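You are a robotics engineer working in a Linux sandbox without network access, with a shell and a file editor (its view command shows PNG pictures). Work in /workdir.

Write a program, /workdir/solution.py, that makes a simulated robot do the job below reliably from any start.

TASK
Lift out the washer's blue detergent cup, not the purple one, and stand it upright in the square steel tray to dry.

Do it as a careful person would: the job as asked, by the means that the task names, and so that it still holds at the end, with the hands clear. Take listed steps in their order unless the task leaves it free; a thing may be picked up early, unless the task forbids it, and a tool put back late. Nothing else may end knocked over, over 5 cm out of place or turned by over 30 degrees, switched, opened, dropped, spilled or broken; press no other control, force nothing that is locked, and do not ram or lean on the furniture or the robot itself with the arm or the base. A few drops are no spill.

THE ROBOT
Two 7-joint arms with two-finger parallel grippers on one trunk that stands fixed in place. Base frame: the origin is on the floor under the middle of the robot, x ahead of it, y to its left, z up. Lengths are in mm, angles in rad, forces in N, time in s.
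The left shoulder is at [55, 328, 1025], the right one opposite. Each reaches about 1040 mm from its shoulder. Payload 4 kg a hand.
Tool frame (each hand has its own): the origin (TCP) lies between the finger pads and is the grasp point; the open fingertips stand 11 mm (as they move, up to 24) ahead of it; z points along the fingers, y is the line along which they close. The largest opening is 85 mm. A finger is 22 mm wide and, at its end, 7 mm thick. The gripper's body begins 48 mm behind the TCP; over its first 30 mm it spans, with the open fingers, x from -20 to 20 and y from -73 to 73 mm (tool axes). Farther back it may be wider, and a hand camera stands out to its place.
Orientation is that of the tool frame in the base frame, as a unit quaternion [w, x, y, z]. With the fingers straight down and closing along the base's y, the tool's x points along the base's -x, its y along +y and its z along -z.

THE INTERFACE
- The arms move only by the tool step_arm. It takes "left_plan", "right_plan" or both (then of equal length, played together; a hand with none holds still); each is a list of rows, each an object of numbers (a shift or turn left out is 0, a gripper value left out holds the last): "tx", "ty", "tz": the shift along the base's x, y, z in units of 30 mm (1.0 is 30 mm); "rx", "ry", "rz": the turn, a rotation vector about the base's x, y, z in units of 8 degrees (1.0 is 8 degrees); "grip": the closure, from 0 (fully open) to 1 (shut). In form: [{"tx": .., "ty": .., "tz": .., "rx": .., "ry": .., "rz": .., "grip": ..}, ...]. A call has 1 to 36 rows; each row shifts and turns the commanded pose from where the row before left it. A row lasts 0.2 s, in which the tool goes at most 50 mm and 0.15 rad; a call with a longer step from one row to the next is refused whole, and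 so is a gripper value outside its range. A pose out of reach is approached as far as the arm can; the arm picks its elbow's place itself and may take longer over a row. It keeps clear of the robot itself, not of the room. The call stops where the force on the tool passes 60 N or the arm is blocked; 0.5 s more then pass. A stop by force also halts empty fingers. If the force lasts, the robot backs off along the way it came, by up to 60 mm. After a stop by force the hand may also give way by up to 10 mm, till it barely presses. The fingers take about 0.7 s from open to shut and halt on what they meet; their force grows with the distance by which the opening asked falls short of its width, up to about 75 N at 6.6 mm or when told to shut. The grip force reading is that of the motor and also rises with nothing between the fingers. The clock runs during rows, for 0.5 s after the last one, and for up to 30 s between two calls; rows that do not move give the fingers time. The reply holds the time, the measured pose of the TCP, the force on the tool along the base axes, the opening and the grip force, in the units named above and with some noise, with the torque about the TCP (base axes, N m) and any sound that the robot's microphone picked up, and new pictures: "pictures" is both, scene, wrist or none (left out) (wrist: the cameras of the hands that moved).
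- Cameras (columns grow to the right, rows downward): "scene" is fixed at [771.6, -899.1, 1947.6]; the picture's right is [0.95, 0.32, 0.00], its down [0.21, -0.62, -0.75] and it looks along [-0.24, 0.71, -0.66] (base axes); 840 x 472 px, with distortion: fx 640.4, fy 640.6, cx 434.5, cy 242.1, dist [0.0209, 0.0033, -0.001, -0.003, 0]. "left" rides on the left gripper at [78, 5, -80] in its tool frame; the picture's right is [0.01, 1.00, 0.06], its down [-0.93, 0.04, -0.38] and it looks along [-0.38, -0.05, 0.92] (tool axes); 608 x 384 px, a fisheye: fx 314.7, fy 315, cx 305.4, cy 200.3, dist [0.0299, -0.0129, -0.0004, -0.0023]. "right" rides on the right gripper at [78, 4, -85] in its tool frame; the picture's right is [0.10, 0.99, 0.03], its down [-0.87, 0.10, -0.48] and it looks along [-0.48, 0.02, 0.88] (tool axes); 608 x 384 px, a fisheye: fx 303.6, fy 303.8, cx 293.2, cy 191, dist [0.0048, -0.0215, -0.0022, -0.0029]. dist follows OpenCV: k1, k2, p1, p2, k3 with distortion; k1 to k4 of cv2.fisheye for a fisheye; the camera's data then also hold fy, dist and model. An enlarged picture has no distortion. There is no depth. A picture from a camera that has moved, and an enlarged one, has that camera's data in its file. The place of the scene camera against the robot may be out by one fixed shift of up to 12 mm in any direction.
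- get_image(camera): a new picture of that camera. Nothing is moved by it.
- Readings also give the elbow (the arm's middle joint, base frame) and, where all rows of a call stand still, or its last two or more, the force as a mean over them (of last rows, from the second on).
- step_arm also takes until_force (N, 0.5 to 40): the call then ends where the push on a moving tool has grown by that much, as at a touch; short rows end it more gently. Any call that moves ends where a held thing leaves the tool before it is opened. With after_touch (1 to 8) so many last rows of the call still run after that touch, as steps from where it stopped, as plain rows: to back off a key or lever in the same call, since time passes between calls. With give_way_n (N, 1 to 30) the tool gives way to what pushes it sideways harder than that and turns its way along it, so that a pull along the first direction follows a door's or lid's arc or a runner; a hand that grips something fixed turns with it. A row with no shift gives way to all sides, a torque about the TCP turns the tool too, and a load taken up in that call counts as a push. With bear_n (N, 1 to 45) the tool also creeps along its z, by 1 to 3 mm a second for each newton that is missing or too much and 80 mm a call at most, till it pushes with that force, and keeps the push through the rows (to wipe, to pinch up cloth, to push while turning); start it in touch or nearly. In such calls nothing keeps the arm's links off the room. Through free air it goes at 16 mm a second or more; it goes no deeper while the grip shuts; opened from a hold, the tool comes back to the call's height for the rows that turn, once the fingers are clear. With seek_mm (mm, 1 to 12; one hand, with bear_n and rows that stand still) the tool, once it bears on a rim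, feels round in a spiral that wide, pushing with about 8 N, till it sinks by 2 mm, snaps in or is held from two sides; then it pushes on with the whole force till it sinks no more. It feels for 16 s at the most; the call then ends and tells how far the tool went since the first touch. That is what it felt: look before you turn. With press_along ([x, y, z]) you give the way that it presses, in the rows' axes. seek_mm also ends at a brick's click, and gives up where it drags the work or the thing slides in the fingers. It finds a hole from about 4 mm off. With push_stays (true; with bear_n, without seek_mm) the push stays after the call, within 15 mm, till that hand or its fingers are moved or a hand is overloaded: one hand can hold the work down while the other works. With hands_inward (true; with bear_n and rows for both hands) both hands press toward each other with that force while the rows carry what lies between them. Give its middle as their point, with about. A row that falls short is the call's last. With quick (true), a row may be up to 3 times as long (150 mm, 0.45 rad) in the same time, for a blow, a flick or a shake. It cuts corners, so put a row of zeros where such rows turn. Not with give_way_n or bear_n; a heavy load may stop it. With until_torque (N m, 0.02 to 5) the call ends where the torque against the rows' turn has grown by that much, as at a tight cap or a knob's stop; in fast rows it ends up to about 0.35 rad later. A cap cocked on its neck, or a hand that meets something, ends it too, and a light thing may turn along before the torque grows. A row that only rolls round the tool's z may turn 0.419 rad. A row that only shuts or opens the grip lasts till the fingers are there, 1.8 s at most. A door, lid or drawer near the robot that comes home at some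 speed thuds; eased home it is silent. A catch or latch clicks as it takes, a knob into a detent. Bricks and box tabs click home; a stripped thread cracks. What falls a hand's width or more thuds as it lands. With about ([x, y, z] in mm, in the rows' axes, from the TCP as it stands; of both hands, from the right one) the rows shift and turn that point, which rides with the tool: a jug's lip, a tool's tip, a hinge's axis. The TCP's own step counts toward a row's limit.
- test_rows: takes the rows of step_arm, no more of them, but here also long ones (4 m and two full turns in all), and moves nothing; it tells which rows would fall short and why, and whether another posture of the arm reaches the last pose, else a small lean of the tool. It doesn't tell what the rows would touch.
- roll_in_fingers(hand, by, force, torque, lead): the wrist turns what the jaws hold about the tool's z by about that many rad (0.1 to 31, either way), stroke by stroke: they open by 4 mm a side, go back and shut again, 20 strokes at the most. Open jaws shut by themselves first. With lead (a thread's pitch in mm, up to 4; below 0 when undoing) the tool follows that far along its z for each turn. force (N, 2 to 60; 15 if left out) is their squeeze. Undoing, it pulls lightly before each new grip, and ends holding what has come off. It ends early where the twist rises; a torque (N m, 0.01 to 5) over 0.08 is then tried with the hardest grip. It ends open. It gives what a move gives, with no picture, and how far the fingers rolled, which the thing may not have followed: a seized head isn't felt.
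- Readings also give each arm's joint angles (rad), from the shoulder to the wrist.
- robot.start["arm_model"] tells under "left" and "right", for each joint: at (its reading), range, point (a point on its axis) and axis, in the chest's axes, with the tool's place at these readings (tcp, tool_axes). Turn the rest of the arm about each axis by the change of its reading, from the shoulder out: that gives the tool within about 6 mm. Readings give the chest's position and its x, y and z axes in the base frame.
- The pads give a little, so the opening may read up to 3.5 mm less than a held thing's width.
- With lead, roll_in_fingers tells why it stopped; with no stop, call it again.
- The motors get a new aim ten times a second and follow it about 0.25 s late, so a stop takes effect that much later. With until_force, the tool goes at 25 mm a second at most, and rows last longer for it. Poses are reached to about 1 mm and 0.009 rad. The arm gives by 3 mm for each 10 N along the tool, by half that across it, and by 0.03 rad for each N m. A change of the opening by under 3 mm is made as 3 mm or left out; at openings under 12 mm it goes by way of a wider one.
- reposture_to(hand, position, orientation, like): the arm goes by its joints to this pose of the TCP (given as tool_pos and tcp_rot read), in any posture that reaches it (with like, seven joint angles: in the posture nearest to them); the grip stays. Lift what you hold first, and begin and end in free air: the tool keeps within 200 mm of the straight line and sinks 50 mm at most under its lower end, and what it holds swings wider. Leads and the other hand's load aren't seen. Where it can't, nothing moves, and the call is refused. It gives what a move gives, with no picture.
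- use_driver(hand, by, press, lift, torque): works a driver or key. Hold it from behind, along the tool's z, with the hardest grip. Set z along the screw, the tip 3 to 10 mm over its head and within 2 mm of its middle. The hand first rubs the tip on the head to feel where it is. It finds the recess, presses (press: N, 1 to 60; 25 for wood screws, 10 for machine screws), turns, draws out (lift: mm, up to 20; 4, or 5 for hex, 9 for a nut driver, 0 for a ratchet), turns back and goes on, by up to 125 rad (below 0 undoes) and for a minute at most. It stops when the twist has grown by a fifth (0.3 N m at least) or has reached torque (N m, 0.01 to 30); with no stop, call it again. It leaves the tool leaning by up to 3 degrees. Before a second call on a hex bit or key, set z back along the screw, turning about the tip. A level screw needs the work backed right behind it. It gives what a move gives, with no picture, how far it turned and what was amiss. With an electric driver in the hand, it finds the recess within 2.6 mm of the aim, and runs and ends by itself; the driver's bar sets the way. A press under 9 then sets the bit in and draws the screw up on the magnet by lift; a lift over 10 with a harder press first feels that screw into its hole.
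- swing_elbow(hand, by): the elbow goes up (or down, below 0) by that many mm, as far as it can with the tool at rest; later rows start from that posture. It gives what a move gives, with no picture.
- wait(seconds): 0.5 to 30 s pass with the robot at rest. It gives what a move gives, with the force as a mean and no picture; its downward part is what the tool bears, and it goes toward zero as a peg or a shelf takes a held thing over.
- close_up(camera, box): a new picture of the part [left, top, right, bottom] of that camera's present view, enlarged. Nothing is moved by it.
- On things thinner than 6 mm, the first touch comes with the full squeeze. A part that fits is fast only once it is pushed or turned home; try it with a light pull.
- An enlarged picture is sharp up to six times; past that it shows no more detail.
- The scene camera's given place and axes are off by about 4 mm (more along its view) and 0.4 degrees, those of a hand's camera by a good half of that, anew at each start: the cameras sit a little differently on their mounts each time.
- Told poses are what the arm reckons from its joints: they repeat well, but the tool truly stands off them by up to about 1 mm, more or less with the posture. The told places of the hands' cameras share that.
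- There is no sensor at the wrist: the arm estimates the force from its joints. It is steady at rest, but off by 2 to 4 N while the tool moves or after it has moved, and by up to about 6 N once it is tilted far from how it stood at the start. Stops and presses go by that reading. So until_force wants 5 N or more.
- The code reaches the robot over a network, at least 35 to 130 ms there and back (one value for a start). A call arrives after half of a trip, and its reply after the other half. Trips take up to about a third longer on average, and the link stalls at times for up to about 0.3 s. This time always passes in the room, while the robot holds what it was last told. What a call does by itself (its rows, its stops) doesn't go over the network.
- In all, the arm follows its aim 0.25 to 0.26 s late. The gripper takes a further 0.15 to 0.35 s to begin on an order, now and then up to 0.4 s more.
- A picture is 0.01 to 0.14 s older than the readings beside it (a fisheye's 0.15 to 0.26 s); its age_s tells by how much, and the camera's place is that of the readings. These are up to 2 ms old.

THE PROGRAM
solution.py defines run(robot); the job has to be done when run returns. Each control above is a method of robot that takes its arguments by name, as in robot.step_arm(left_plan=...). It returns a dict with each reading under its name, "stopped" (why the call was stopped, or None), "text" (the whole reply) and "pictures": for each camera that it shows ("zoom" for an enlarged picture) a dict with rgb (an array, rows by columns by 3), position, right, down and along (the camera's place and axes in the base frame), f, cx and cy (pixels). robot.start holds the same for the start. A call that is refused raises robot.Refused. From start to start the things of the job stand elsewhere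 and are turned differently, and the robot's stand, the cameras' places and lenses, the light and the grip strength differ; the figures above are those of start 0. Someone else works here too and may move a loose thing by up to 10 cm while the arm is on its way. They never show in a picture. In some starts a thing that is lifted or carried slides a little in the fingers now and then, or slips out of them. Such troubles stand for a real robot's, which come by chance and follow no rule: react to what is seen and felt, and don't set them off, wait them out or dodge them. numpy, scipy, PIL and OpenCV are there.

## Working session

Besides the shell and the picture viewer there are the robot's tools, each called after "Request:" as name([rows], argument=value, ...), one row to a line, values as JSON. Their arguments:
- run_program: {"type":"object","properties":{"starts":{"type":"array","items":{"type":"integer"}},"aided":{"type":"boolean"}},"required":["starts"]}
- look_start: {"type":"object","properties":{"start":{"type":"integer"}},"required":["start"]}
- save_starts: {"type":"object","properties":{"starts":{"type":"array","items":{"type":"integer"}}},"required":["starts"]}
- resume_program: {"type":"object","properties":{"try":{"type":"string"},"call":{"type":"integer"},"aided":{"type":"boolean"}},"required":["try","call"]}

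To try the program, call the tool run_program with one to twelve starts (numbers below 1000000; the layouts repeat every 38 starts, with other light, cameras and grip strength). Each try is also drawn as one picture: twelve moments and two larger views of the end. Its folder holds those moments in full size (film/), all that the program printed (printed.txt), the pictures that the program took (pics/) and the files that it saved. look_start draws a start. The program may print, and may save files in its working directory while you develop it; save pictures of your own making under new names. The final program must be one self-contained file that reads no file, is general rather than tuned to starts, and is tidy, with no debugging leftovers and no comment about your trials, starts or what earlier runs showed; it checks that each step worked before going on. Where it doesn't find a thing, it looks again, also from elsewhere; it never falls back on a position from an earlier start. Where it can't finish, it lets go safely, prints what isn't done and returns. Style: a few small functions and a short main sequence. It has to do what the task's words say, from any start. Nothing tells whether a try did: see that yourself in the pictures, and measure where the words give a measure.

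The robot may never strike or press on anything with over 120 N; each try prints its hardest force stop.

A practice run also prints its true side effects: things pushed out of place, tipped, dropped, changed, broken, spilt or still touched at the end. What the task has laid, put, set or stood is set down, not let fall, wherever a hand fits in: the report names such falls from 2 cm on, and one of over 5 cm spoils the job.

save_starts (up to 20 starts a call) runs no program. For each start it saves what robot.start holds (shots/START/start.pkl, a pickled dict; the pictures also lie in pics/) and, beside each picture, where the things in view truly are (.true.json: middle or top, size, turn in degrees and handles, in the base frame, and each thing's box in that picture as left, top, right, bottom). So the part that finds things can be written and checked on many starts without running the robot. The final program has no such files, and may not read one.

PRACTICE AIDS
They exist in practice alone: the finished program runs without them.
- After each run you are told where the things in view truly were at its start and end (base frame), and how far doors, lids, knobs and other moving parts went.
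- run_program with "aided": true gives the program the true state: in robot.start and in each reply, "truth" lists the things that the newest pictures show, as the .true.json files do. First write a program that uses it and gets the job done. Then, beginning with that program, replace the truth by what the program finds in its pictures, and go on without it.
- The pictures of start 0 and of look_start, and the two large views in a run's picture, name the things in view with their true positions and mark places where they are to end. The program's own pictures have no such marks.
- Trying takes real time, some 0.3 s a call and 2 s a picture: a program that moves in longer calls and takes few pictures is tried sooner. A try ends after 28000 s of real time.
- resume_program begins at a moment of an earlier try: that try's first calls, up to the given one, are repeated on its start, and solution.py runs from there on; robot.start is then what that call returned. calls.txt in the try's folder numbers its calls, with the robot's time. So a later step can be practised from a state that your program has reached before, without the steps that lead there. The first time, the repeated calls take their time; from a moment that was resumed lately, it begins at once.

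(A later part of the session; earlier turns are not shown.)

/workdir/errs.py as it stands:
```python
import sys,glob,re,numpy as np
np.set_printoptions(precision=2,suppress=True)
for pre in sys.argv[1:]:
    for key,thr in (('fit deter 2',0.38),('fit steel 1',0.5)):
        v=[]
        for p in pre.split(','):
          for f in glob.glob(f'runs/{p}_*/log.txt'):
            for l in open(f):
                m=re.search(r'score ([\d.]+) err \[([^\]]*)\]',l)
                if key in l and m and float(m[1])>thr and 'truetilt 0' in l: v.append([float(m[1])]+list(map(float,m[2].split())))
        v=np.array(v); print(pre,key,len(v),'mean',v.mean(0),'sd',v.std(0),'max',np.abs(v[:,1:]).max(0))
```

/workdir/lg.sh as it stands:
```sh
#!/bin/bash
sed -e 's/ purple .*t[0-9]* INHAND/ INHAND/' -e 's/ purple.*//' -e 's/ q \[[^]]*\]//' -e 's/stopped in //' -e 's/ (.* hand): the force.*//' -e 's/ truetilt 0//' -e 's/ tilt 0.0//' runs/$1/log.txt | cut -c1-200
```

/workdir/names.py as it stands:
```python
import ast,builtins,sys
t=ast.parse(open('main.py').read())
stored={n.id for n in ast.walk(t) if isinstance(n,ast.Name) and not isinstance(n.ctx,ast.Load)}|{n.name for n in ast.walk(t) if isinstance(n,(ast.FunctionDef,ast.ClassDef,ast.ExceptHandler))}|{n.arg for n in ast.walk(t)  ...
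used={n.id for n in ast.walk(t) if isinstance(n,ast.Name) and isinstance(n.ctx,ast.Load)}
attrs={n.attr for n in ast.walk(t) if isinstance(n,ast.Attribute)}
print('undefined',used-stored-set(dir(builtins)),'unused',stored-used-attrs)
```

Request:
run_program(starts=[4045,2021,4028,4038,4041,4042], aided=true)

```text
start 4045: the program ran to its end; ended at 86 s after 49 calls; force stops 0; side effects: none; picture: runs/042_start4045/film.png
truly, at the start (base frame, mm): detergent cup middle [754.0, 90.0, 1234.0], turned -140.0 degrees; steel tray middle [738.0, -299.0, 1331.0], turned -98.0 degrees; washer program dial middle [489.0, -288.0, 1250.0], turned to 0.0 degrees (shut 0.0, open 280.0); washer door middle [668.0, -157.0, 885.0], turned to 0.0 degrees (shut 0.0, open 105.0); washer dispenser drawer middle [741.0, 112.0, 1234.0], slid to 215.0 (shut 0.0, open 215.0)
truly, at the end (base frame, mm): detergent cup middle [735.0, -300.0, 1346.0], turned 177.0 degrees; steel tray middle [738.0, -299.0, 1331.0], turned -98.0 degrees; washer program dial middle [489.0, -288.0, 1250.0], turned to 0.0 degrees (shut 0.0, open 280.0); washer start button middle [599.0, -206.0, 1221.0], slid to -0.0 (shut 0.0, open 2.0); washer signal button middle [643.0, -170.0, 1221.0], slid to -0.0 (shut 0.0, open 2.0); washer dispenser drawer middle [741.0, 112.0, 1234.0], slid to 215.0 (shut 0.0, open 215.0)
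truly, parts that move: washer program dial turns from 0 (shut) to 280 (open) degrees: 0 at the start, 0 to 0 on the way, 0 at the end; washer door turns from 0 (shut) to 105 (open) degrees: 0 at the start, 0 to 0 on the way, 0 at the end; washer dispenser drawer slides from 0 (shut) to 215 (open) mm: 215 at the start, 215 to 215 on the way, 215 at the end; washer temperature button slides from 0 (shut) to 2 (open) mm: -0 at the start, -0 to -0 on the way, -0 at the end; washer power button slides from 0 (shut) to 2 (open) mm: -0 at the start, -0 to -0 on the way, -0 at the end; washer spin speed button slides from 0 (shut) to 2 (open) mm: -0 at the start, -0 to -0 on the way, -0 at the end; washer start button slides from 0 (shut) to 2 (open) mm: -0 at the start, -0 to -0 on the way, -0 at the end; washer signal button slides from 0 (shut) to 2 (open) mm: -0 at the start, -0 to -0 on the way, -0 at the end
=strad p40 -0.4 | =strad p40 +4.8 | =stand p40 +14.6* | The blue cup stands upright in the tray.

start 2021: the program ran to its end; ended at 123 s after 75 calls; force stops 0; side effects: none; picture: runs/042_start2021/film.png
truly, at the start (base frame, mm): detergent cup middle [748.0, 121.0, 1246.0], turned -134.0 degrees; steel tray middle [794.0, -139.0, 1343.0], turned 40.0 degrees; dryer water drawer middle [396.0, -482.0, 1246.0], slid to 0.0 (shut 0.0, open 215.0); washer program dial middle [517.0, -262.0, 1262.0], turned to 0.0 degrees (shut 0.0, open 280.0); washer start button middle [617.0, -167.0, 1233.0], slid to -0.0 (shut 0.0, open 2.0); dryer door middle [196.0, -604.0, 897.0], turned to 0.0 degrees (shut 0.0, open 105.0); washer dispenser drawer middle [735.0, 151.0, 1246.0], slid to 193.8 (shut 0.0, open 215.0); washer door middle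 [679.0, -110.0, 897.0], turned to 0.0 degrees (shut 0.0, open 105.0); washer temperature button middle [715.0, -64.0, 1233.0], slid to -0.0 (shut 0.0, open 2.0)
truly, at the end (base frame, mm): detergent cup middle [788.0, -139.0, 1358.0], turned -173.0 degrees; steel tray middle [794.0, -139.0, 1343.0], turned 40.0 degrees; washer program dial middle [517.0, -262.0, 1262.0], turned to 0.0 degrees (shut 0.0, open 280.0); washer start button middle [617.0, -167.0, 1233.0], slid to -0.0 (shut 0.0, open 2.0); washer signal button middle [655.0, -125.0, 1233.0], slid to -0.0 (shut 0.0, open 2.0); washer spin speed button middle [685.0, -94.0, 1233.0], slid to -0.0 (shut 0.0, open 2.0); washer temperature button middle [715.0, -64.0, 1233.0], slid to -0.0 (shut 0.0, open 2.0); dryer water drawer middle [396.0, -482.0, 1246.0], slid to 0.0 (shut 0.0, open 215.0); washer power button middle [748.0, -30.0, 1233.0], slid to -0.0 (shut 0.0, open 2.0); washer dispenser drawer middle [735.0, 151.0, 1246.0], slid to 193.8 (shut 0.0, open 215.0)
truly, parts that move: dryer water drawer slides from 0 (shut) to 215 (open) mm: 0 at the start, 0 to 0 on the way, 0 at the end; washer program dial turns from 0 (shut) to 280 (open) degrees: 0 at the start, 0 to 0 on the way, 0 at the end; washer start button slides from 0 (shut) to 2 (open) mm: -0 at the start, -0 to -0 on the way, -0 at the end; dryer door turns from 0 (shut) to 105 (open) degrees: 0 at the start, 0 to 0 on the way, 0 at the end; washer dispenser drawer slides from 0 (shut) to 215 (open) mm: 193.8 at the start, 193.7 to 193.8 on the way, 193.8 at the end; washer door turns from 0 (shut) to 105 (open) degrees: 0 at the start, 0 to 0 on the way, 0 at the end; washer temperature button slides from 0 (shut) to 2 (open) mm: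 -0 at the start, -0 to -0 on the way, -0 at the end; washer power button slides from 0 (shut) to 2 (open) mm: -0 at the start, -0 to -0 on the way, -0 at the end
=strad p35 +1.4 | =strad p35 +8.3* | Setback: stopped in row 4 (right hand): the held thing left the tool; the commanded pose is now the measured one | =strad p34 -0.3 | =strad p34 +6.8* | =stand p34 +23.0* | The blue cup stands upright in the tray.

start 4028: the program ran to its end; ended at 97 s after 52 calls; force stops 0; side effects: none; picture: runs/042_start4028/film.png
truly, at the start (base frame, mm): detergent cup middle [746.0, 45.0, 1244.0], turned -139.0 degrees; steel tray middle [611.0, -484.0, 1342.0], turned -116.0 degrees; washer door middle [645.0, -184.0, 895.0], turned to 0.0 degrees (shut 0.0, open 105.0)
truly, at the end (base frame, mm): detergent cup middle [607.0, -483.0, 1356.0], turned 164.0 degrees; steel tray middle [611.0, -484.0, 1342.0], turned -116.0 degrees
truly, parts that move: washer door turns from 0 (shut) to 105 (open) degrees: 0 at the start, 0 to 0 on the way, 0 at the end; washer program dial turns from 0 (shut) to 280 (open) degrees: 0 at the start, 0 to 0 on the way, 0 at the end; washer dispenser drawer slides from 0 (shut) to 215 (open) mm: 189.8 at the start, 189.8 to 190 on the way, 190 at the end; washer power button slides from 0 (shut) to 2 (open) mm: -0 at the start, -0 to -0 on the way, -0 at the end; dryer water drawer slides from 0 (shut) to 215 (open) mm: 0 at the start, 0 to 0 on the way, 0 at the end
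=strad p42 +0.4 | =strad p42 +5.2* | =stand p42 +19.0* | The blue cup stands upright in the tray.

start 4038: the program ran to its end; ended at 92 s after 51 calls; force stops 0; side effects: none; picture: runs/042_start4038/film.png
truly, at the start (base frame, mm): detergent cup middle [814.0, 186.0, 1238.0], turned -136.0 degrees; steel tray middle [876.0, -356.0, 1335.0], turned -23.0 degrees; dryer water drawer middle [446.0, -411.0, 1238.0], slid to 0.0 (shut 0.0, open 215.0); washer program dial middle [578.0, -196.0, 1254.0], turned to 0.0 degrees (shut 0.0, open 280.0); dryer door middle [241.0, -523.0, 889.0], turned to 0.0 degrees (shut 0.0, open 105.0)
truly, at the end (base frame, mm): detergent cup middle [877.0, -354.0, 1350.0], turned 172.0 degrees; steel tray middle [876.0, -356.0, 1335.0], turned -23.0 degrees; washer program dial middle [578.0, -196.0, 1254.0], turned to 0.0 degrees (shut 0.0, open 280.0); washer start button middle [681.0, -106.0, 1225.0], slid to -0.0 (shut 0.0, open 2.0)
truly, parts that move: dryer water drawer slides from 0 (shut) to 215 (open) mm: 0 at the start, 0 to 0 on the way, 0 at the end; washer program dial turns from 0 (shut) to 280 (open) degrees: 0 at the start, 0 to 0 on the way, 0 at the end; dryer door turns from 0 (shut) to 105 (open) degrees: 0 at the start, 0 to 0 on the way, 0 at the end; washer dispenser drawer slides from 0 (shut) to 215 (open) mm: 209.3 at the start, 209.3 to 209.6 on the way, 209.6 at the end; washer temperature button slides from 0 (shut) to 2 (open) mm: -0 at the start, -0 to -0 on the way, -0 at the end; washer power button slides from 0 (shut) to 2 (open) mm: -0 at the start, -0 to -0 on the way, -0 at the end; washer door turns from 0 (shut) to 105 (open) degrees: 0 at the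 start, 0 to 0 on the way, 0 at the end; washer start button slides from 0 (shut) to 2 (open) mm: -0 at the start, -0 to -0 on the way, -0 at the end
=strad p22 -0.4 | =strad p22 +5.7 | =stand p22 +20.9* | The blue cup stands upright in the tray.

start 4041: the program ran to its end; ended at 83 s after 49 calls; force stops 0; side effects: none; picture: runs/042_start4041/film.png
truly, at the start (base frame, mm): detergent cup middle [788.0, 94.0, 1247.0], turned -140.0 degrees; steel tray middle [875.0, -311.0, 1345.0], turned 167.0 degrees; washer program dial middle [512.0, -276.0, 1263.0], turned to 0.0 degrees (shut 0.0, open 280.0); dryer water drawer middle [368.0, -482.0, 1247.0], slid to 0.0 (shut 0.0, open 215.0); washer door middle [689.0, -142.0, 898.0], turned to 0.0 degrees (shut 0.0, open 105.0); dryer door middle [156.0, -581.0, 898.0], turned to 0.0 degrees (shut 0.0, open 105.0)
truly, at the end (base frame, mm): detergent cup middle [863.0, -315.0, 1359.0], turned 174.0 degrees; steel tray middle [875.0, -311.0, 1345.0], turned 167.0 degrees; washer program dial middle [512.0, -276.0, 1263.0], turned to 0.0 degrees (shut 0.0, open 280.0); washer start button middle [621.0, -192.0, 1234.0], slid to -0.0 (shut 0.0, open 2.0); dryer water drawer middle [368.0, -482.0, 1247.0], slid to 0.0 (shut 0.0, open 215.0); washer spin speed button middle [697.0, -127.0, 1234.0], slid to -0.0 (shut 0.0, open 2.0)
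truly, parts that move: washer program dial turns from 0 (shut) to 280 (open) degrees: 0 at the start, 0 to 0 on the way, 0 at the end; dryer water drawer slides from 0 (shut) to 215 (open) mm: 0 at the start, 0 to 0 on the way, 0 at the end; washer door turns from 0 (shut) to 105 (open) degrees: 0 at the start, 0 to 0 on the way, 0 at the end; dryer door turns from 0 (shut) to 105 (open) degrees: 0 at the start, 0 to 0 on the way, 0 at the end; washer dispenser drawer slides from 0 (shut) to 215 (open) mm: 201.4 at the start, 201.4 to 201.4 on the way, 201.4 at the end; washer power button slides from 0 (shut) to 2 (open) mm: -0 at the start, -0 to -0 on the way, -0 at the end; washer start button slides from 0 (shut) to 2 (open) mm: -0 at the start, -0 to -0 on the way, -0 at the end; washer spin speed button slides from 0 (shut) to 2 (open) mm: -0 at the start, -0 to -0 on the way, -0 at the end
=strad p27 -0.5 | =strad p27 +5.8* | =stand p27 +14.7* | The blue cup stands upright in the tray.

start 4042: the program ran to its end; ended at 85 s after 48 calls; force stops 0; side effects: none; picture: runs/042_start4042/film.png
truly, at the start (base frame, mm): detergent cup middle [821.0, 88.0, 1242.0], turned -141.0 degrees; steel tray middle [861.0, -337.0, 1339.0], turned 40.0 degrees; washer door middle [700.0, -148.0, 893.0], turned to 0.0 degrees (shut 0.0, open 105.0)
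truly, at the end (base frame, mm): detergent cup middle [861.0, -344.0, 1354.0], turned 167.0 degrees; steel tray middle [861.0, -336.0, 1339.0], turned 40.0 degrees; washer program dial middle [519.0, -277.0, 1258.0], turned to 0.0 degrees (shut 0.0, open 280.0)
truly, parts that move: washer door turns from 0 (shut) to 105 (open) degrees: 0 at the start, 0 to 0 on the way, 0 at the end; washer dispenser drawer slides from 0 (shut) to 215 (open) mm: 192.4 at the start, 192.4 to 192.4 on the way, 192.4 at the end; washer power button slides from 0 (shut) to 2 (open) mm: -0 at the start, -0 to -0 on the way, -0 at the end; washer program dial turns from 0 (shut) to 280 (open) degrees: 0 at the start, 0 to 0 on the way, 0 at the end
=strad p30 +0.5 | =strad p30 +8.2* | =stand p30 +34.8* | The blue cup stands upright in the tray.
```

```bash
cd /workdir && python3 errs.py 042; for s in 4028 4038 4041 4042; do echo $s; grep -h 'fit deter 2' runs/041_start$s/log.txt runs/042_start$s/log.txt; done; ./lg.sh 042_start2021 | sed -n 18,60p; ./lg.sh 042_start4042 | sed -n 25,70p
```

```text
042 fit deter 2 7 mean [ 0.65 -0.37  1.11  0.27] sd [0.05 2.08 0.8  1.83] max [3.4 2.6 2.8]
042 fit steel 1 25 mean [ 0.65  0.32  1.74 -0.76] sd [0.07 2.29 0.75 1.51] max [3.  2.7 2.6]
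4028
    fit deter 2 [ 742.6   45.3 1279. ] yaw 41.7 tilt 0.0 score 0.65 err [-2.3  2.6  2. ] yaw 0.7 truetilt 0
    fit deter 2 [ 742.3   45.  1279.8] yaw 41.9 tilt 0.0 score 0.70 err [-2.6  2.6  2.8] yaw 0.9 truetilt 0
4038
    fit deter 2 [ 814.3  188.3 1268.8] yaw 43.9 tilt 0.0 score 0.60 err [ 1.8  1.5 -2.2] yaw -0.1 truetilt 0
    fit deter 2 [ 813.4  187.6 1270.2] yaw 43.8 tilt 0.0 score 0.64 err [ 0.7  1.6 -0.8] yaw -0.2 truetilt 0
4041
    fit deter 2 [ 785.8   94.1 1282.2] yaw 40.4 tilt 0.0 score 0.69 err [-1.6  1.5  2.2] yaw 0.4 truetilt 0
    fit deter 2 [ 785.8   94.  1282.2] yaw 40.5 tilt 0.0 score 0.71 err [-1.6  1.4  2.2] yaw 0.5 truetilt 0
4042
    fit deter 2 [ 819.9   88.7 1274.9] yaw 38.8 tilt 0.0 score 0.65 err [-0.5  1.2 -0.1] yaw -0.2 truetilt 0
    fit deter 2 [ 823.    83.3 1275.1] yaw 40.5 tilt 0.0 score 0.66 err [0.  1.7 0.1] yaw -0.5 truetilt 0
    fit deter 2 [ 820.3   88.7 1273.9] yaw 38.5 tilt 0.0 score 0.66 err [-0.1  1.  -1.1] yaw -0.5 truetilt 0
    fit steel 1 [ 781.2 -140.6 1372.4] yaw 39.8 score 0.43 err [-12.8   1.6   6.9] yaw -0.2
16 move/look t 32.8 [ 647.3   15.  1469.5] h44 p24 gap 85.2 F [ 2.2 -0.6 -1.3]  
18 PIC look/look_closely cup [ 748.  121. 1246.] y-134 t0 tray [ 794. -139. 1343.] y40 t0
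    fit deter 1 [ 750.4  124.9 1274.5] yaw 46.3 score 0.48 err [ 4.4  1.2 -4.5] yaw 0.3
    fit deter 1 [ 749.6  124.2 1276.3] yaw 46.7 score 0.55 err [ 3.4  1.2 -2.7] yaw 0.7
    fit deter 1 [ 748.7  123.3 1278.6] yaw 46.8 score 0.50 err [ 2.1  1.2 -0.4] yaw 0.8
19 move/look t 36.2 [ 702.5   50.6 1341.2] h44 p24 gap 85.2 F [ 2.3 -1.  -0.3]  
21 PIC look/look_closely cup [ 748.  121. 1246.] y-134 t0 tray [ 794. -139. 1343.] y40 t0
    fit deter 2 [ 749.2  123.4 1277. ] yaw 46.5 score 0.59 err [ 2.5  0.9 -2. ] yaw 0.5
    fit softe 2 [ 821.1   52.8 1279.3] yaw 45.9 score 0.38 err [0.6 1.9 0.3] yaw -0.1
22 set_gap/straddle t 40.2 [ 702.5   50.5 1341. ] h44 p24 gap 12.4 F [ 2.1 -0.6 -0.9]  
23 move/straddle t 41.9 [ 770.5   87.  1308.5] h46 p31 gap 12.4 F [ 1.1 -0.2 -1.7]  
24 feel/_f t 44.3 [ 770.5   86.7 1292.9] h46 p33 gap 12.4 F [ 2.2 -1.2 -0.9]  
=strad p35 +1.4
25 set_gap/straddle t 45.8 [ 770.1   86.6 1293.2] h46 p33 gap 3.2 F [ 2.6 -1.2  0.8]  INH [-34.  -40.   33.8] t0
26 move/straddle t 46.8 [ 767.4   89.7 1293.1] h46 p33 gap 3.2 F [ 3.4 -0.3  0.5]  INH [-34.5 -39.7  33.7] t0
27 set_gap/straddle t 48.1 [ 767.5   89.6 1293.2] h46 p33 gap 12.0 F [ 3.4 -0.5 -0.4]  
28 feel/_f t 51.1 [ 767.1   89.5 1276.1] h46 p35 gap 12.0 F [ 2.5 -1.1 -0.5] STOP row 12
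=strad p35 +8.3*
29 move/straddle t 51.9 [ 767.3   89.6 1276.8] h46 p35 gap 12.0 F [ 1.5  0.  -1.5]  
30 set_gap/pick_up t 53.6 [ 766.9   89.3 1277.7] h46 p35 gap 4.0 F [ 2.4 -0.4  1.4]  INH [-21.1 -39.1  25.5] t1
31 move/get_clear t 55.2 [ 767.6   90.  1333.1] h46 p29 gap 0.0 F [ 1.6 -1.6 -1. ] STOP row 4 (right hand): the held thing left the tool; the commanded pose is now the 
Setback: row 4 (right hand): the held thing left the tool; the commanded pose is now the measured one
32 move/get_clear t 56.6 [ 766.8   89.6 1388.5] h46 p21 gap 0.0 F [ 2.5 -0.7 -0.6]  
33 move/get_clear t 57.9 [ 767.9   90.2 1428. ] h46 p15 gap 0.0 F [ 2.6 -0.5 -0.2]  
34 move/get_clear t 59.4 [ 767.3   89.3 1473.9] h46 p8 gap 0.0 F [ 2.5 -2.1 -0.4]  
35 set_gap/get_clear t 61.5 [ 767.9   89.2 1472.8] h46 p8 gap 85.2 F [ 3.8 -1.6 -0.9]  
36 move/look t 63.2 [ 612.6   33.3 1472.4] h33 p24 gap 85.2 F [ 2.   0.  -1.4]  
38 PIC look/find cup [ 754.  128. 1246.] y-145 t0 tray [ 794. -139. 1343.] y40 t0
    fit deter 1 [ 756.   130.6 1275.8] yaw 36.1 score 0.50 err [ 3.1  1.  -3.2] yaw 1.1
    fit deter 1 [ 662.5  114.9 1395. ] yaw 126.0 score 0.22 err [-83.9  38.7 116. ] yaw -89.0
39 move/look t 66.5 [ 674.7   14.3 1473.6] h46 p24 gap 85.2 F [ 1.7 -0.5 -1.2]  
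41 PIC look/look_closely cup [ 754.  128. 1246.] y-145 t0 tray [ 794. -139. 1343.] y40 t0
    fit deter 1 [ 756.   130.6 1276.2] yaw 36.6 score 0.56 err [ 3.2  0.3 -2.8] yaw 1.6
    fit deter 1 [ 755.5  129.8 1277.9] yaw 36.6 score 0.63 err [ 2.3  0.2 -1.1] yaw 1.6
    fit deter 1 [ 754.8  128.9 1279.8] yaw 36.6 score 0.59 err [1.2 0.  0.8] yaw 1.6
42 move/look t 70.0 [ 711.2   54.3 1343. ] h47 p24 gap 85.2 F [ 1.7 -0.6 -0.8]  
44 PIC look/look_closely cup [ 754.  128. 1246.] y-145 t0 tray [ 794. -139. 1343.] y40 t0
    fit deter 2 [ 755.1  129.6 1277.8] yaw 36.5 score 0.64 err [ 1.9  0.3 -1.2] yaw 1.5
    fit softe 2 [ 819.8   52.8 1279.8] yaw 45.9 score 0.41 err [0.5 2.1 0.8] yaw -0.1
45 set_gap/straddle t 73.8 [ 711.3   54.3 1342.5] h46 p24 gap 12.4 F [ 3.2 -1.3 -0.1]  
46 move/straddle t 75.3 [ 776.2   92.6 1310.3] h46 p30 gap 12.4 F [ 1.  -1.8 -0.2]  
47 feel/_f t 77.8 [ 775.2   94.3 1291.8] h46 p32 gap 12.4 F [ 1.8 -1.2  0.3]  
21 feel/_f t 39.5 [ 836.5   48.6 1287.9] h38 p28 gap 12.4 F [-1.1 -1.7  3.4]  
=strad p30 +0.5
22 set_gap/straddle t 41.4 [ 835.9   48.7 1288.8] h38 p28 gap 3.2 F [-1.7 -1.2  5.3]  INH [-34.9 -39.1  32.2] t1
23 move/straddle t 42.4 [ 835.3   49.7 1289.7] h38 p28 gap 3.2 F [ 0.2 -3.2  6.1]  INH [-35.5 -39.8  32.2] t2
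24 set_gap/straddle t 44.1 [ 834.7   52.3 1288. ] h38 p28 gap 12.0 F [-1.5 -3.4  2.4]  
25 feel/_f t 47.0 [ 833.3   52.7 1275.2] h38 p29 gap 12.0 F [-2.  -2.8  3.4] STOP row 11
=strad p30 +8.2*
26 move/straddle t 47.7 [ 833.4   52.9 1276.2] h38 p30 gap 12.0 F [-1.7 -2.1  1.5]  
27 set_gap/pick_up t 49.3 [ 833.6   52.3 1277.7] h39 p30 gap 4.4 F [-1.  -1.8  4.3]  INH [-24.8 -39.   27.1] t1
28 move/get_clear t 50.6 [ 833.5   51.6 1331.7] h39 p23 gap 4.4 F [-1.1 -3.   1.1]  INH [-25.3 -39.2  27.4] t7
29 move/get_clear t 51.8 [ 833.8   53.5 1372.7] h38 p18 gap 4.4 F [-0.9 -1.   1.7]  INH [-25.9 -38.4  27.1] t13
30 move/get_clear t 54.1 [ 824.   48. 1471.] h38 p4 gap 3.6 F [-0.9 -3.2  1.1]  INH [-26.6 -38.9  26.5] t28
31 move/look t 57.7 [ 715.2 -240.1 1468.8] h-0 p24 gap 2.8 F [-2.5 -2.6  2. ]  INH [-29.3 -38.2  29.2] t11
33 PIC look/find cup [ 730. -201. 1430.] y180 t11 tray [ 861. -337. 1339.] y40 t0 INHAND [-29.3 -39.2  29.2]
    fit steel 1 [ 863.7 -337.1 1358.9] yaw 40.2 score 0.55 err [ 2.7 -0.  -2.6] yaw 0.2
34 move/stand_in_tray t 61.8 [ 840.8 -379.5 1470.4] h-8 p17 gap 2.8 F [-1.3 -1.1  2.8]  INH [-29.  -38.7  28.8] t18
35 move/stand_in_tray t 63.7 [ 841.  -378.5 1448.1] h-8 p21 gap 2.8 F [-1.4 -3.8  1.5]  INH [-33.6 -38.   30.7] t14
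36 feel/_f t 69.0 [ 840.3 -378.9 1406.8] h-8 p26 gap 2.8 F [-1.6 -2.8  2.5] STOP row 24
=stand p30 +34.8*
37 set_gap/stand_in_tray t 71.3 [ 840.8 -379.  1407.9] h-8 p26 gap 15.9 F [-1.5 -2.3  1.6]  
38 move/get_clear t 72.9 [ 840.6 -379.6 1470.2] h-8 p17 gap 15.9 F [-1.4 -2.9  1.7]  
39 set_gap/get_clear t 75.0 [ 840.6 -379.1 1469.7] h-8 p17 gap 85.2 F [-0.8 -2.7  1.5]  
40 move/look t 76.8 [ 692.7 -337.4 1470.2] h-1 p24 gap 85.2 F [-1.3 -2.   0.8]  
42 PIC look/find cup [ 861. -344. 1354.] y167 t0 tray [ 861. -336. 1339.] y40 t0
    fit deter 1 [ 950.8 -314.1 1275.3] yaw 169.8 score 0.25 err [  89.6   30.7 -111.7] yaw 2.8
    fit deter 1 [ 859.9 -342.4 1386.9] yaw 167.6 score 0.64 err [-1.1  1.5 -0.1] yaw 0.6
43 move/look t 79.6 [ 713.  -335.5 1471. ] h-1 p24 gap 85.2 F [-0.7 -1.8  1.5]  
45 PIC look/find cup [ 861. -344. 1354.] y167 t0 tray [ 861. -336. 1339.] y40 t0
    fit steel 1 [ 862.4 -335.5 1359.8] yaw 40.0 score 0.71 err [ 1.4  0.5 -1.7] yaw -0.0
The blue cup stands upright in the tray.
46 move/get_clear t 82.1 [ 713.4 -335.8 1470.3] h-1 p24 gap 85.2 F [-0.2 -1.3  1.1]  
47 set_gap/get_clear t 83.2 [ 713.3 -335.8 1470.3] h-1 p24 gap 85.2 F [-0.2 -1.5  1. ]  
48 move/perch t 85.0 [ 510.  -333.8 1488.5] h-0 p20 gap 85.2 F [ 0.2 -2.3  1.9]  
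```

View /workdir/runs/042_start4045/film.png

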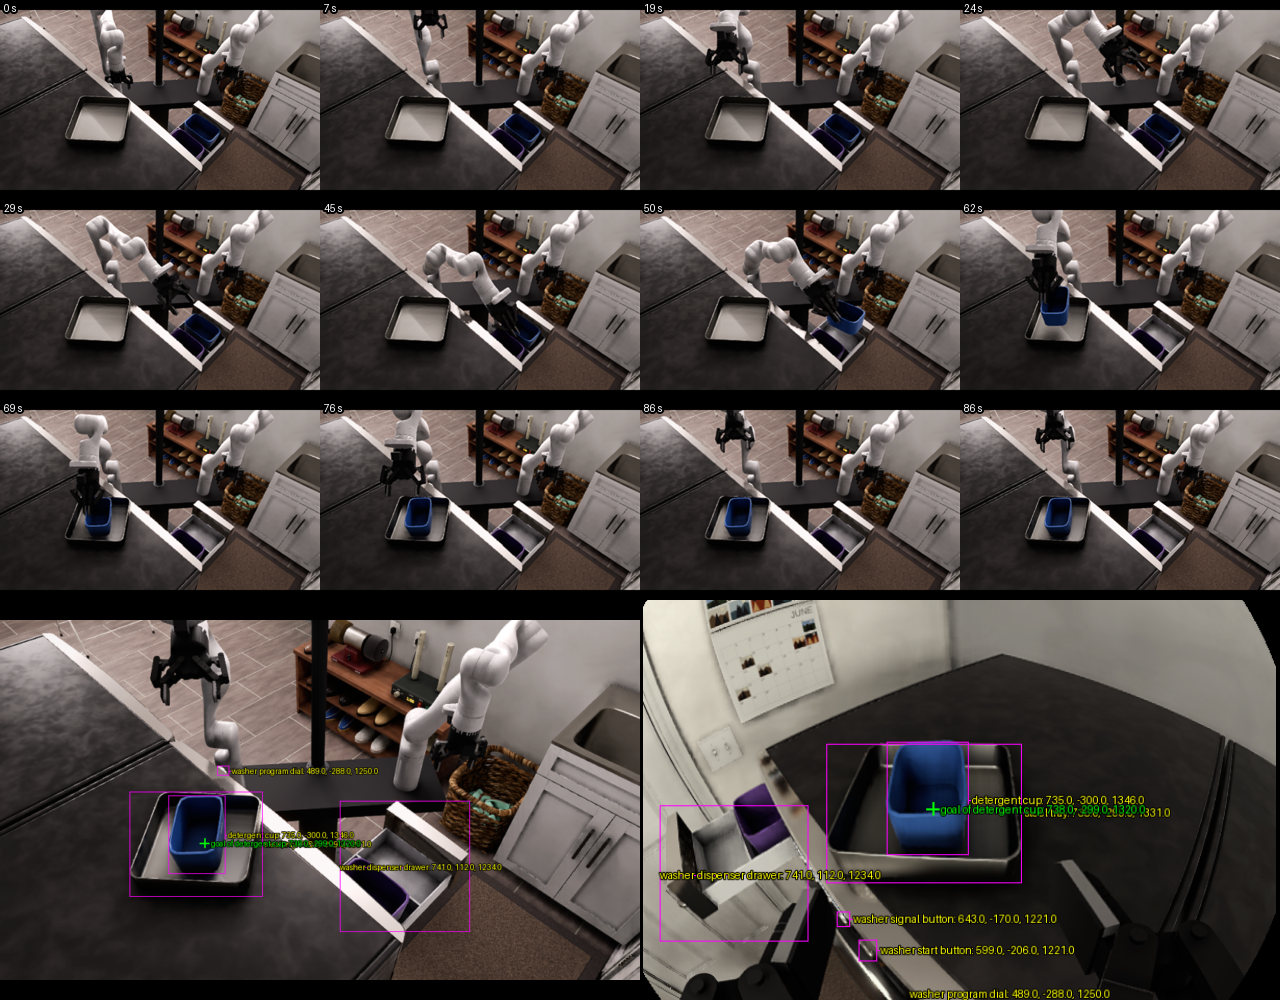

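```bash
cd /workdir && cp main.py solution.py && python3 names.py && awk 'length>120' solution.py | wc -l
```

```text
undefined set() unused {'run', '__init__', '_'}
0
```

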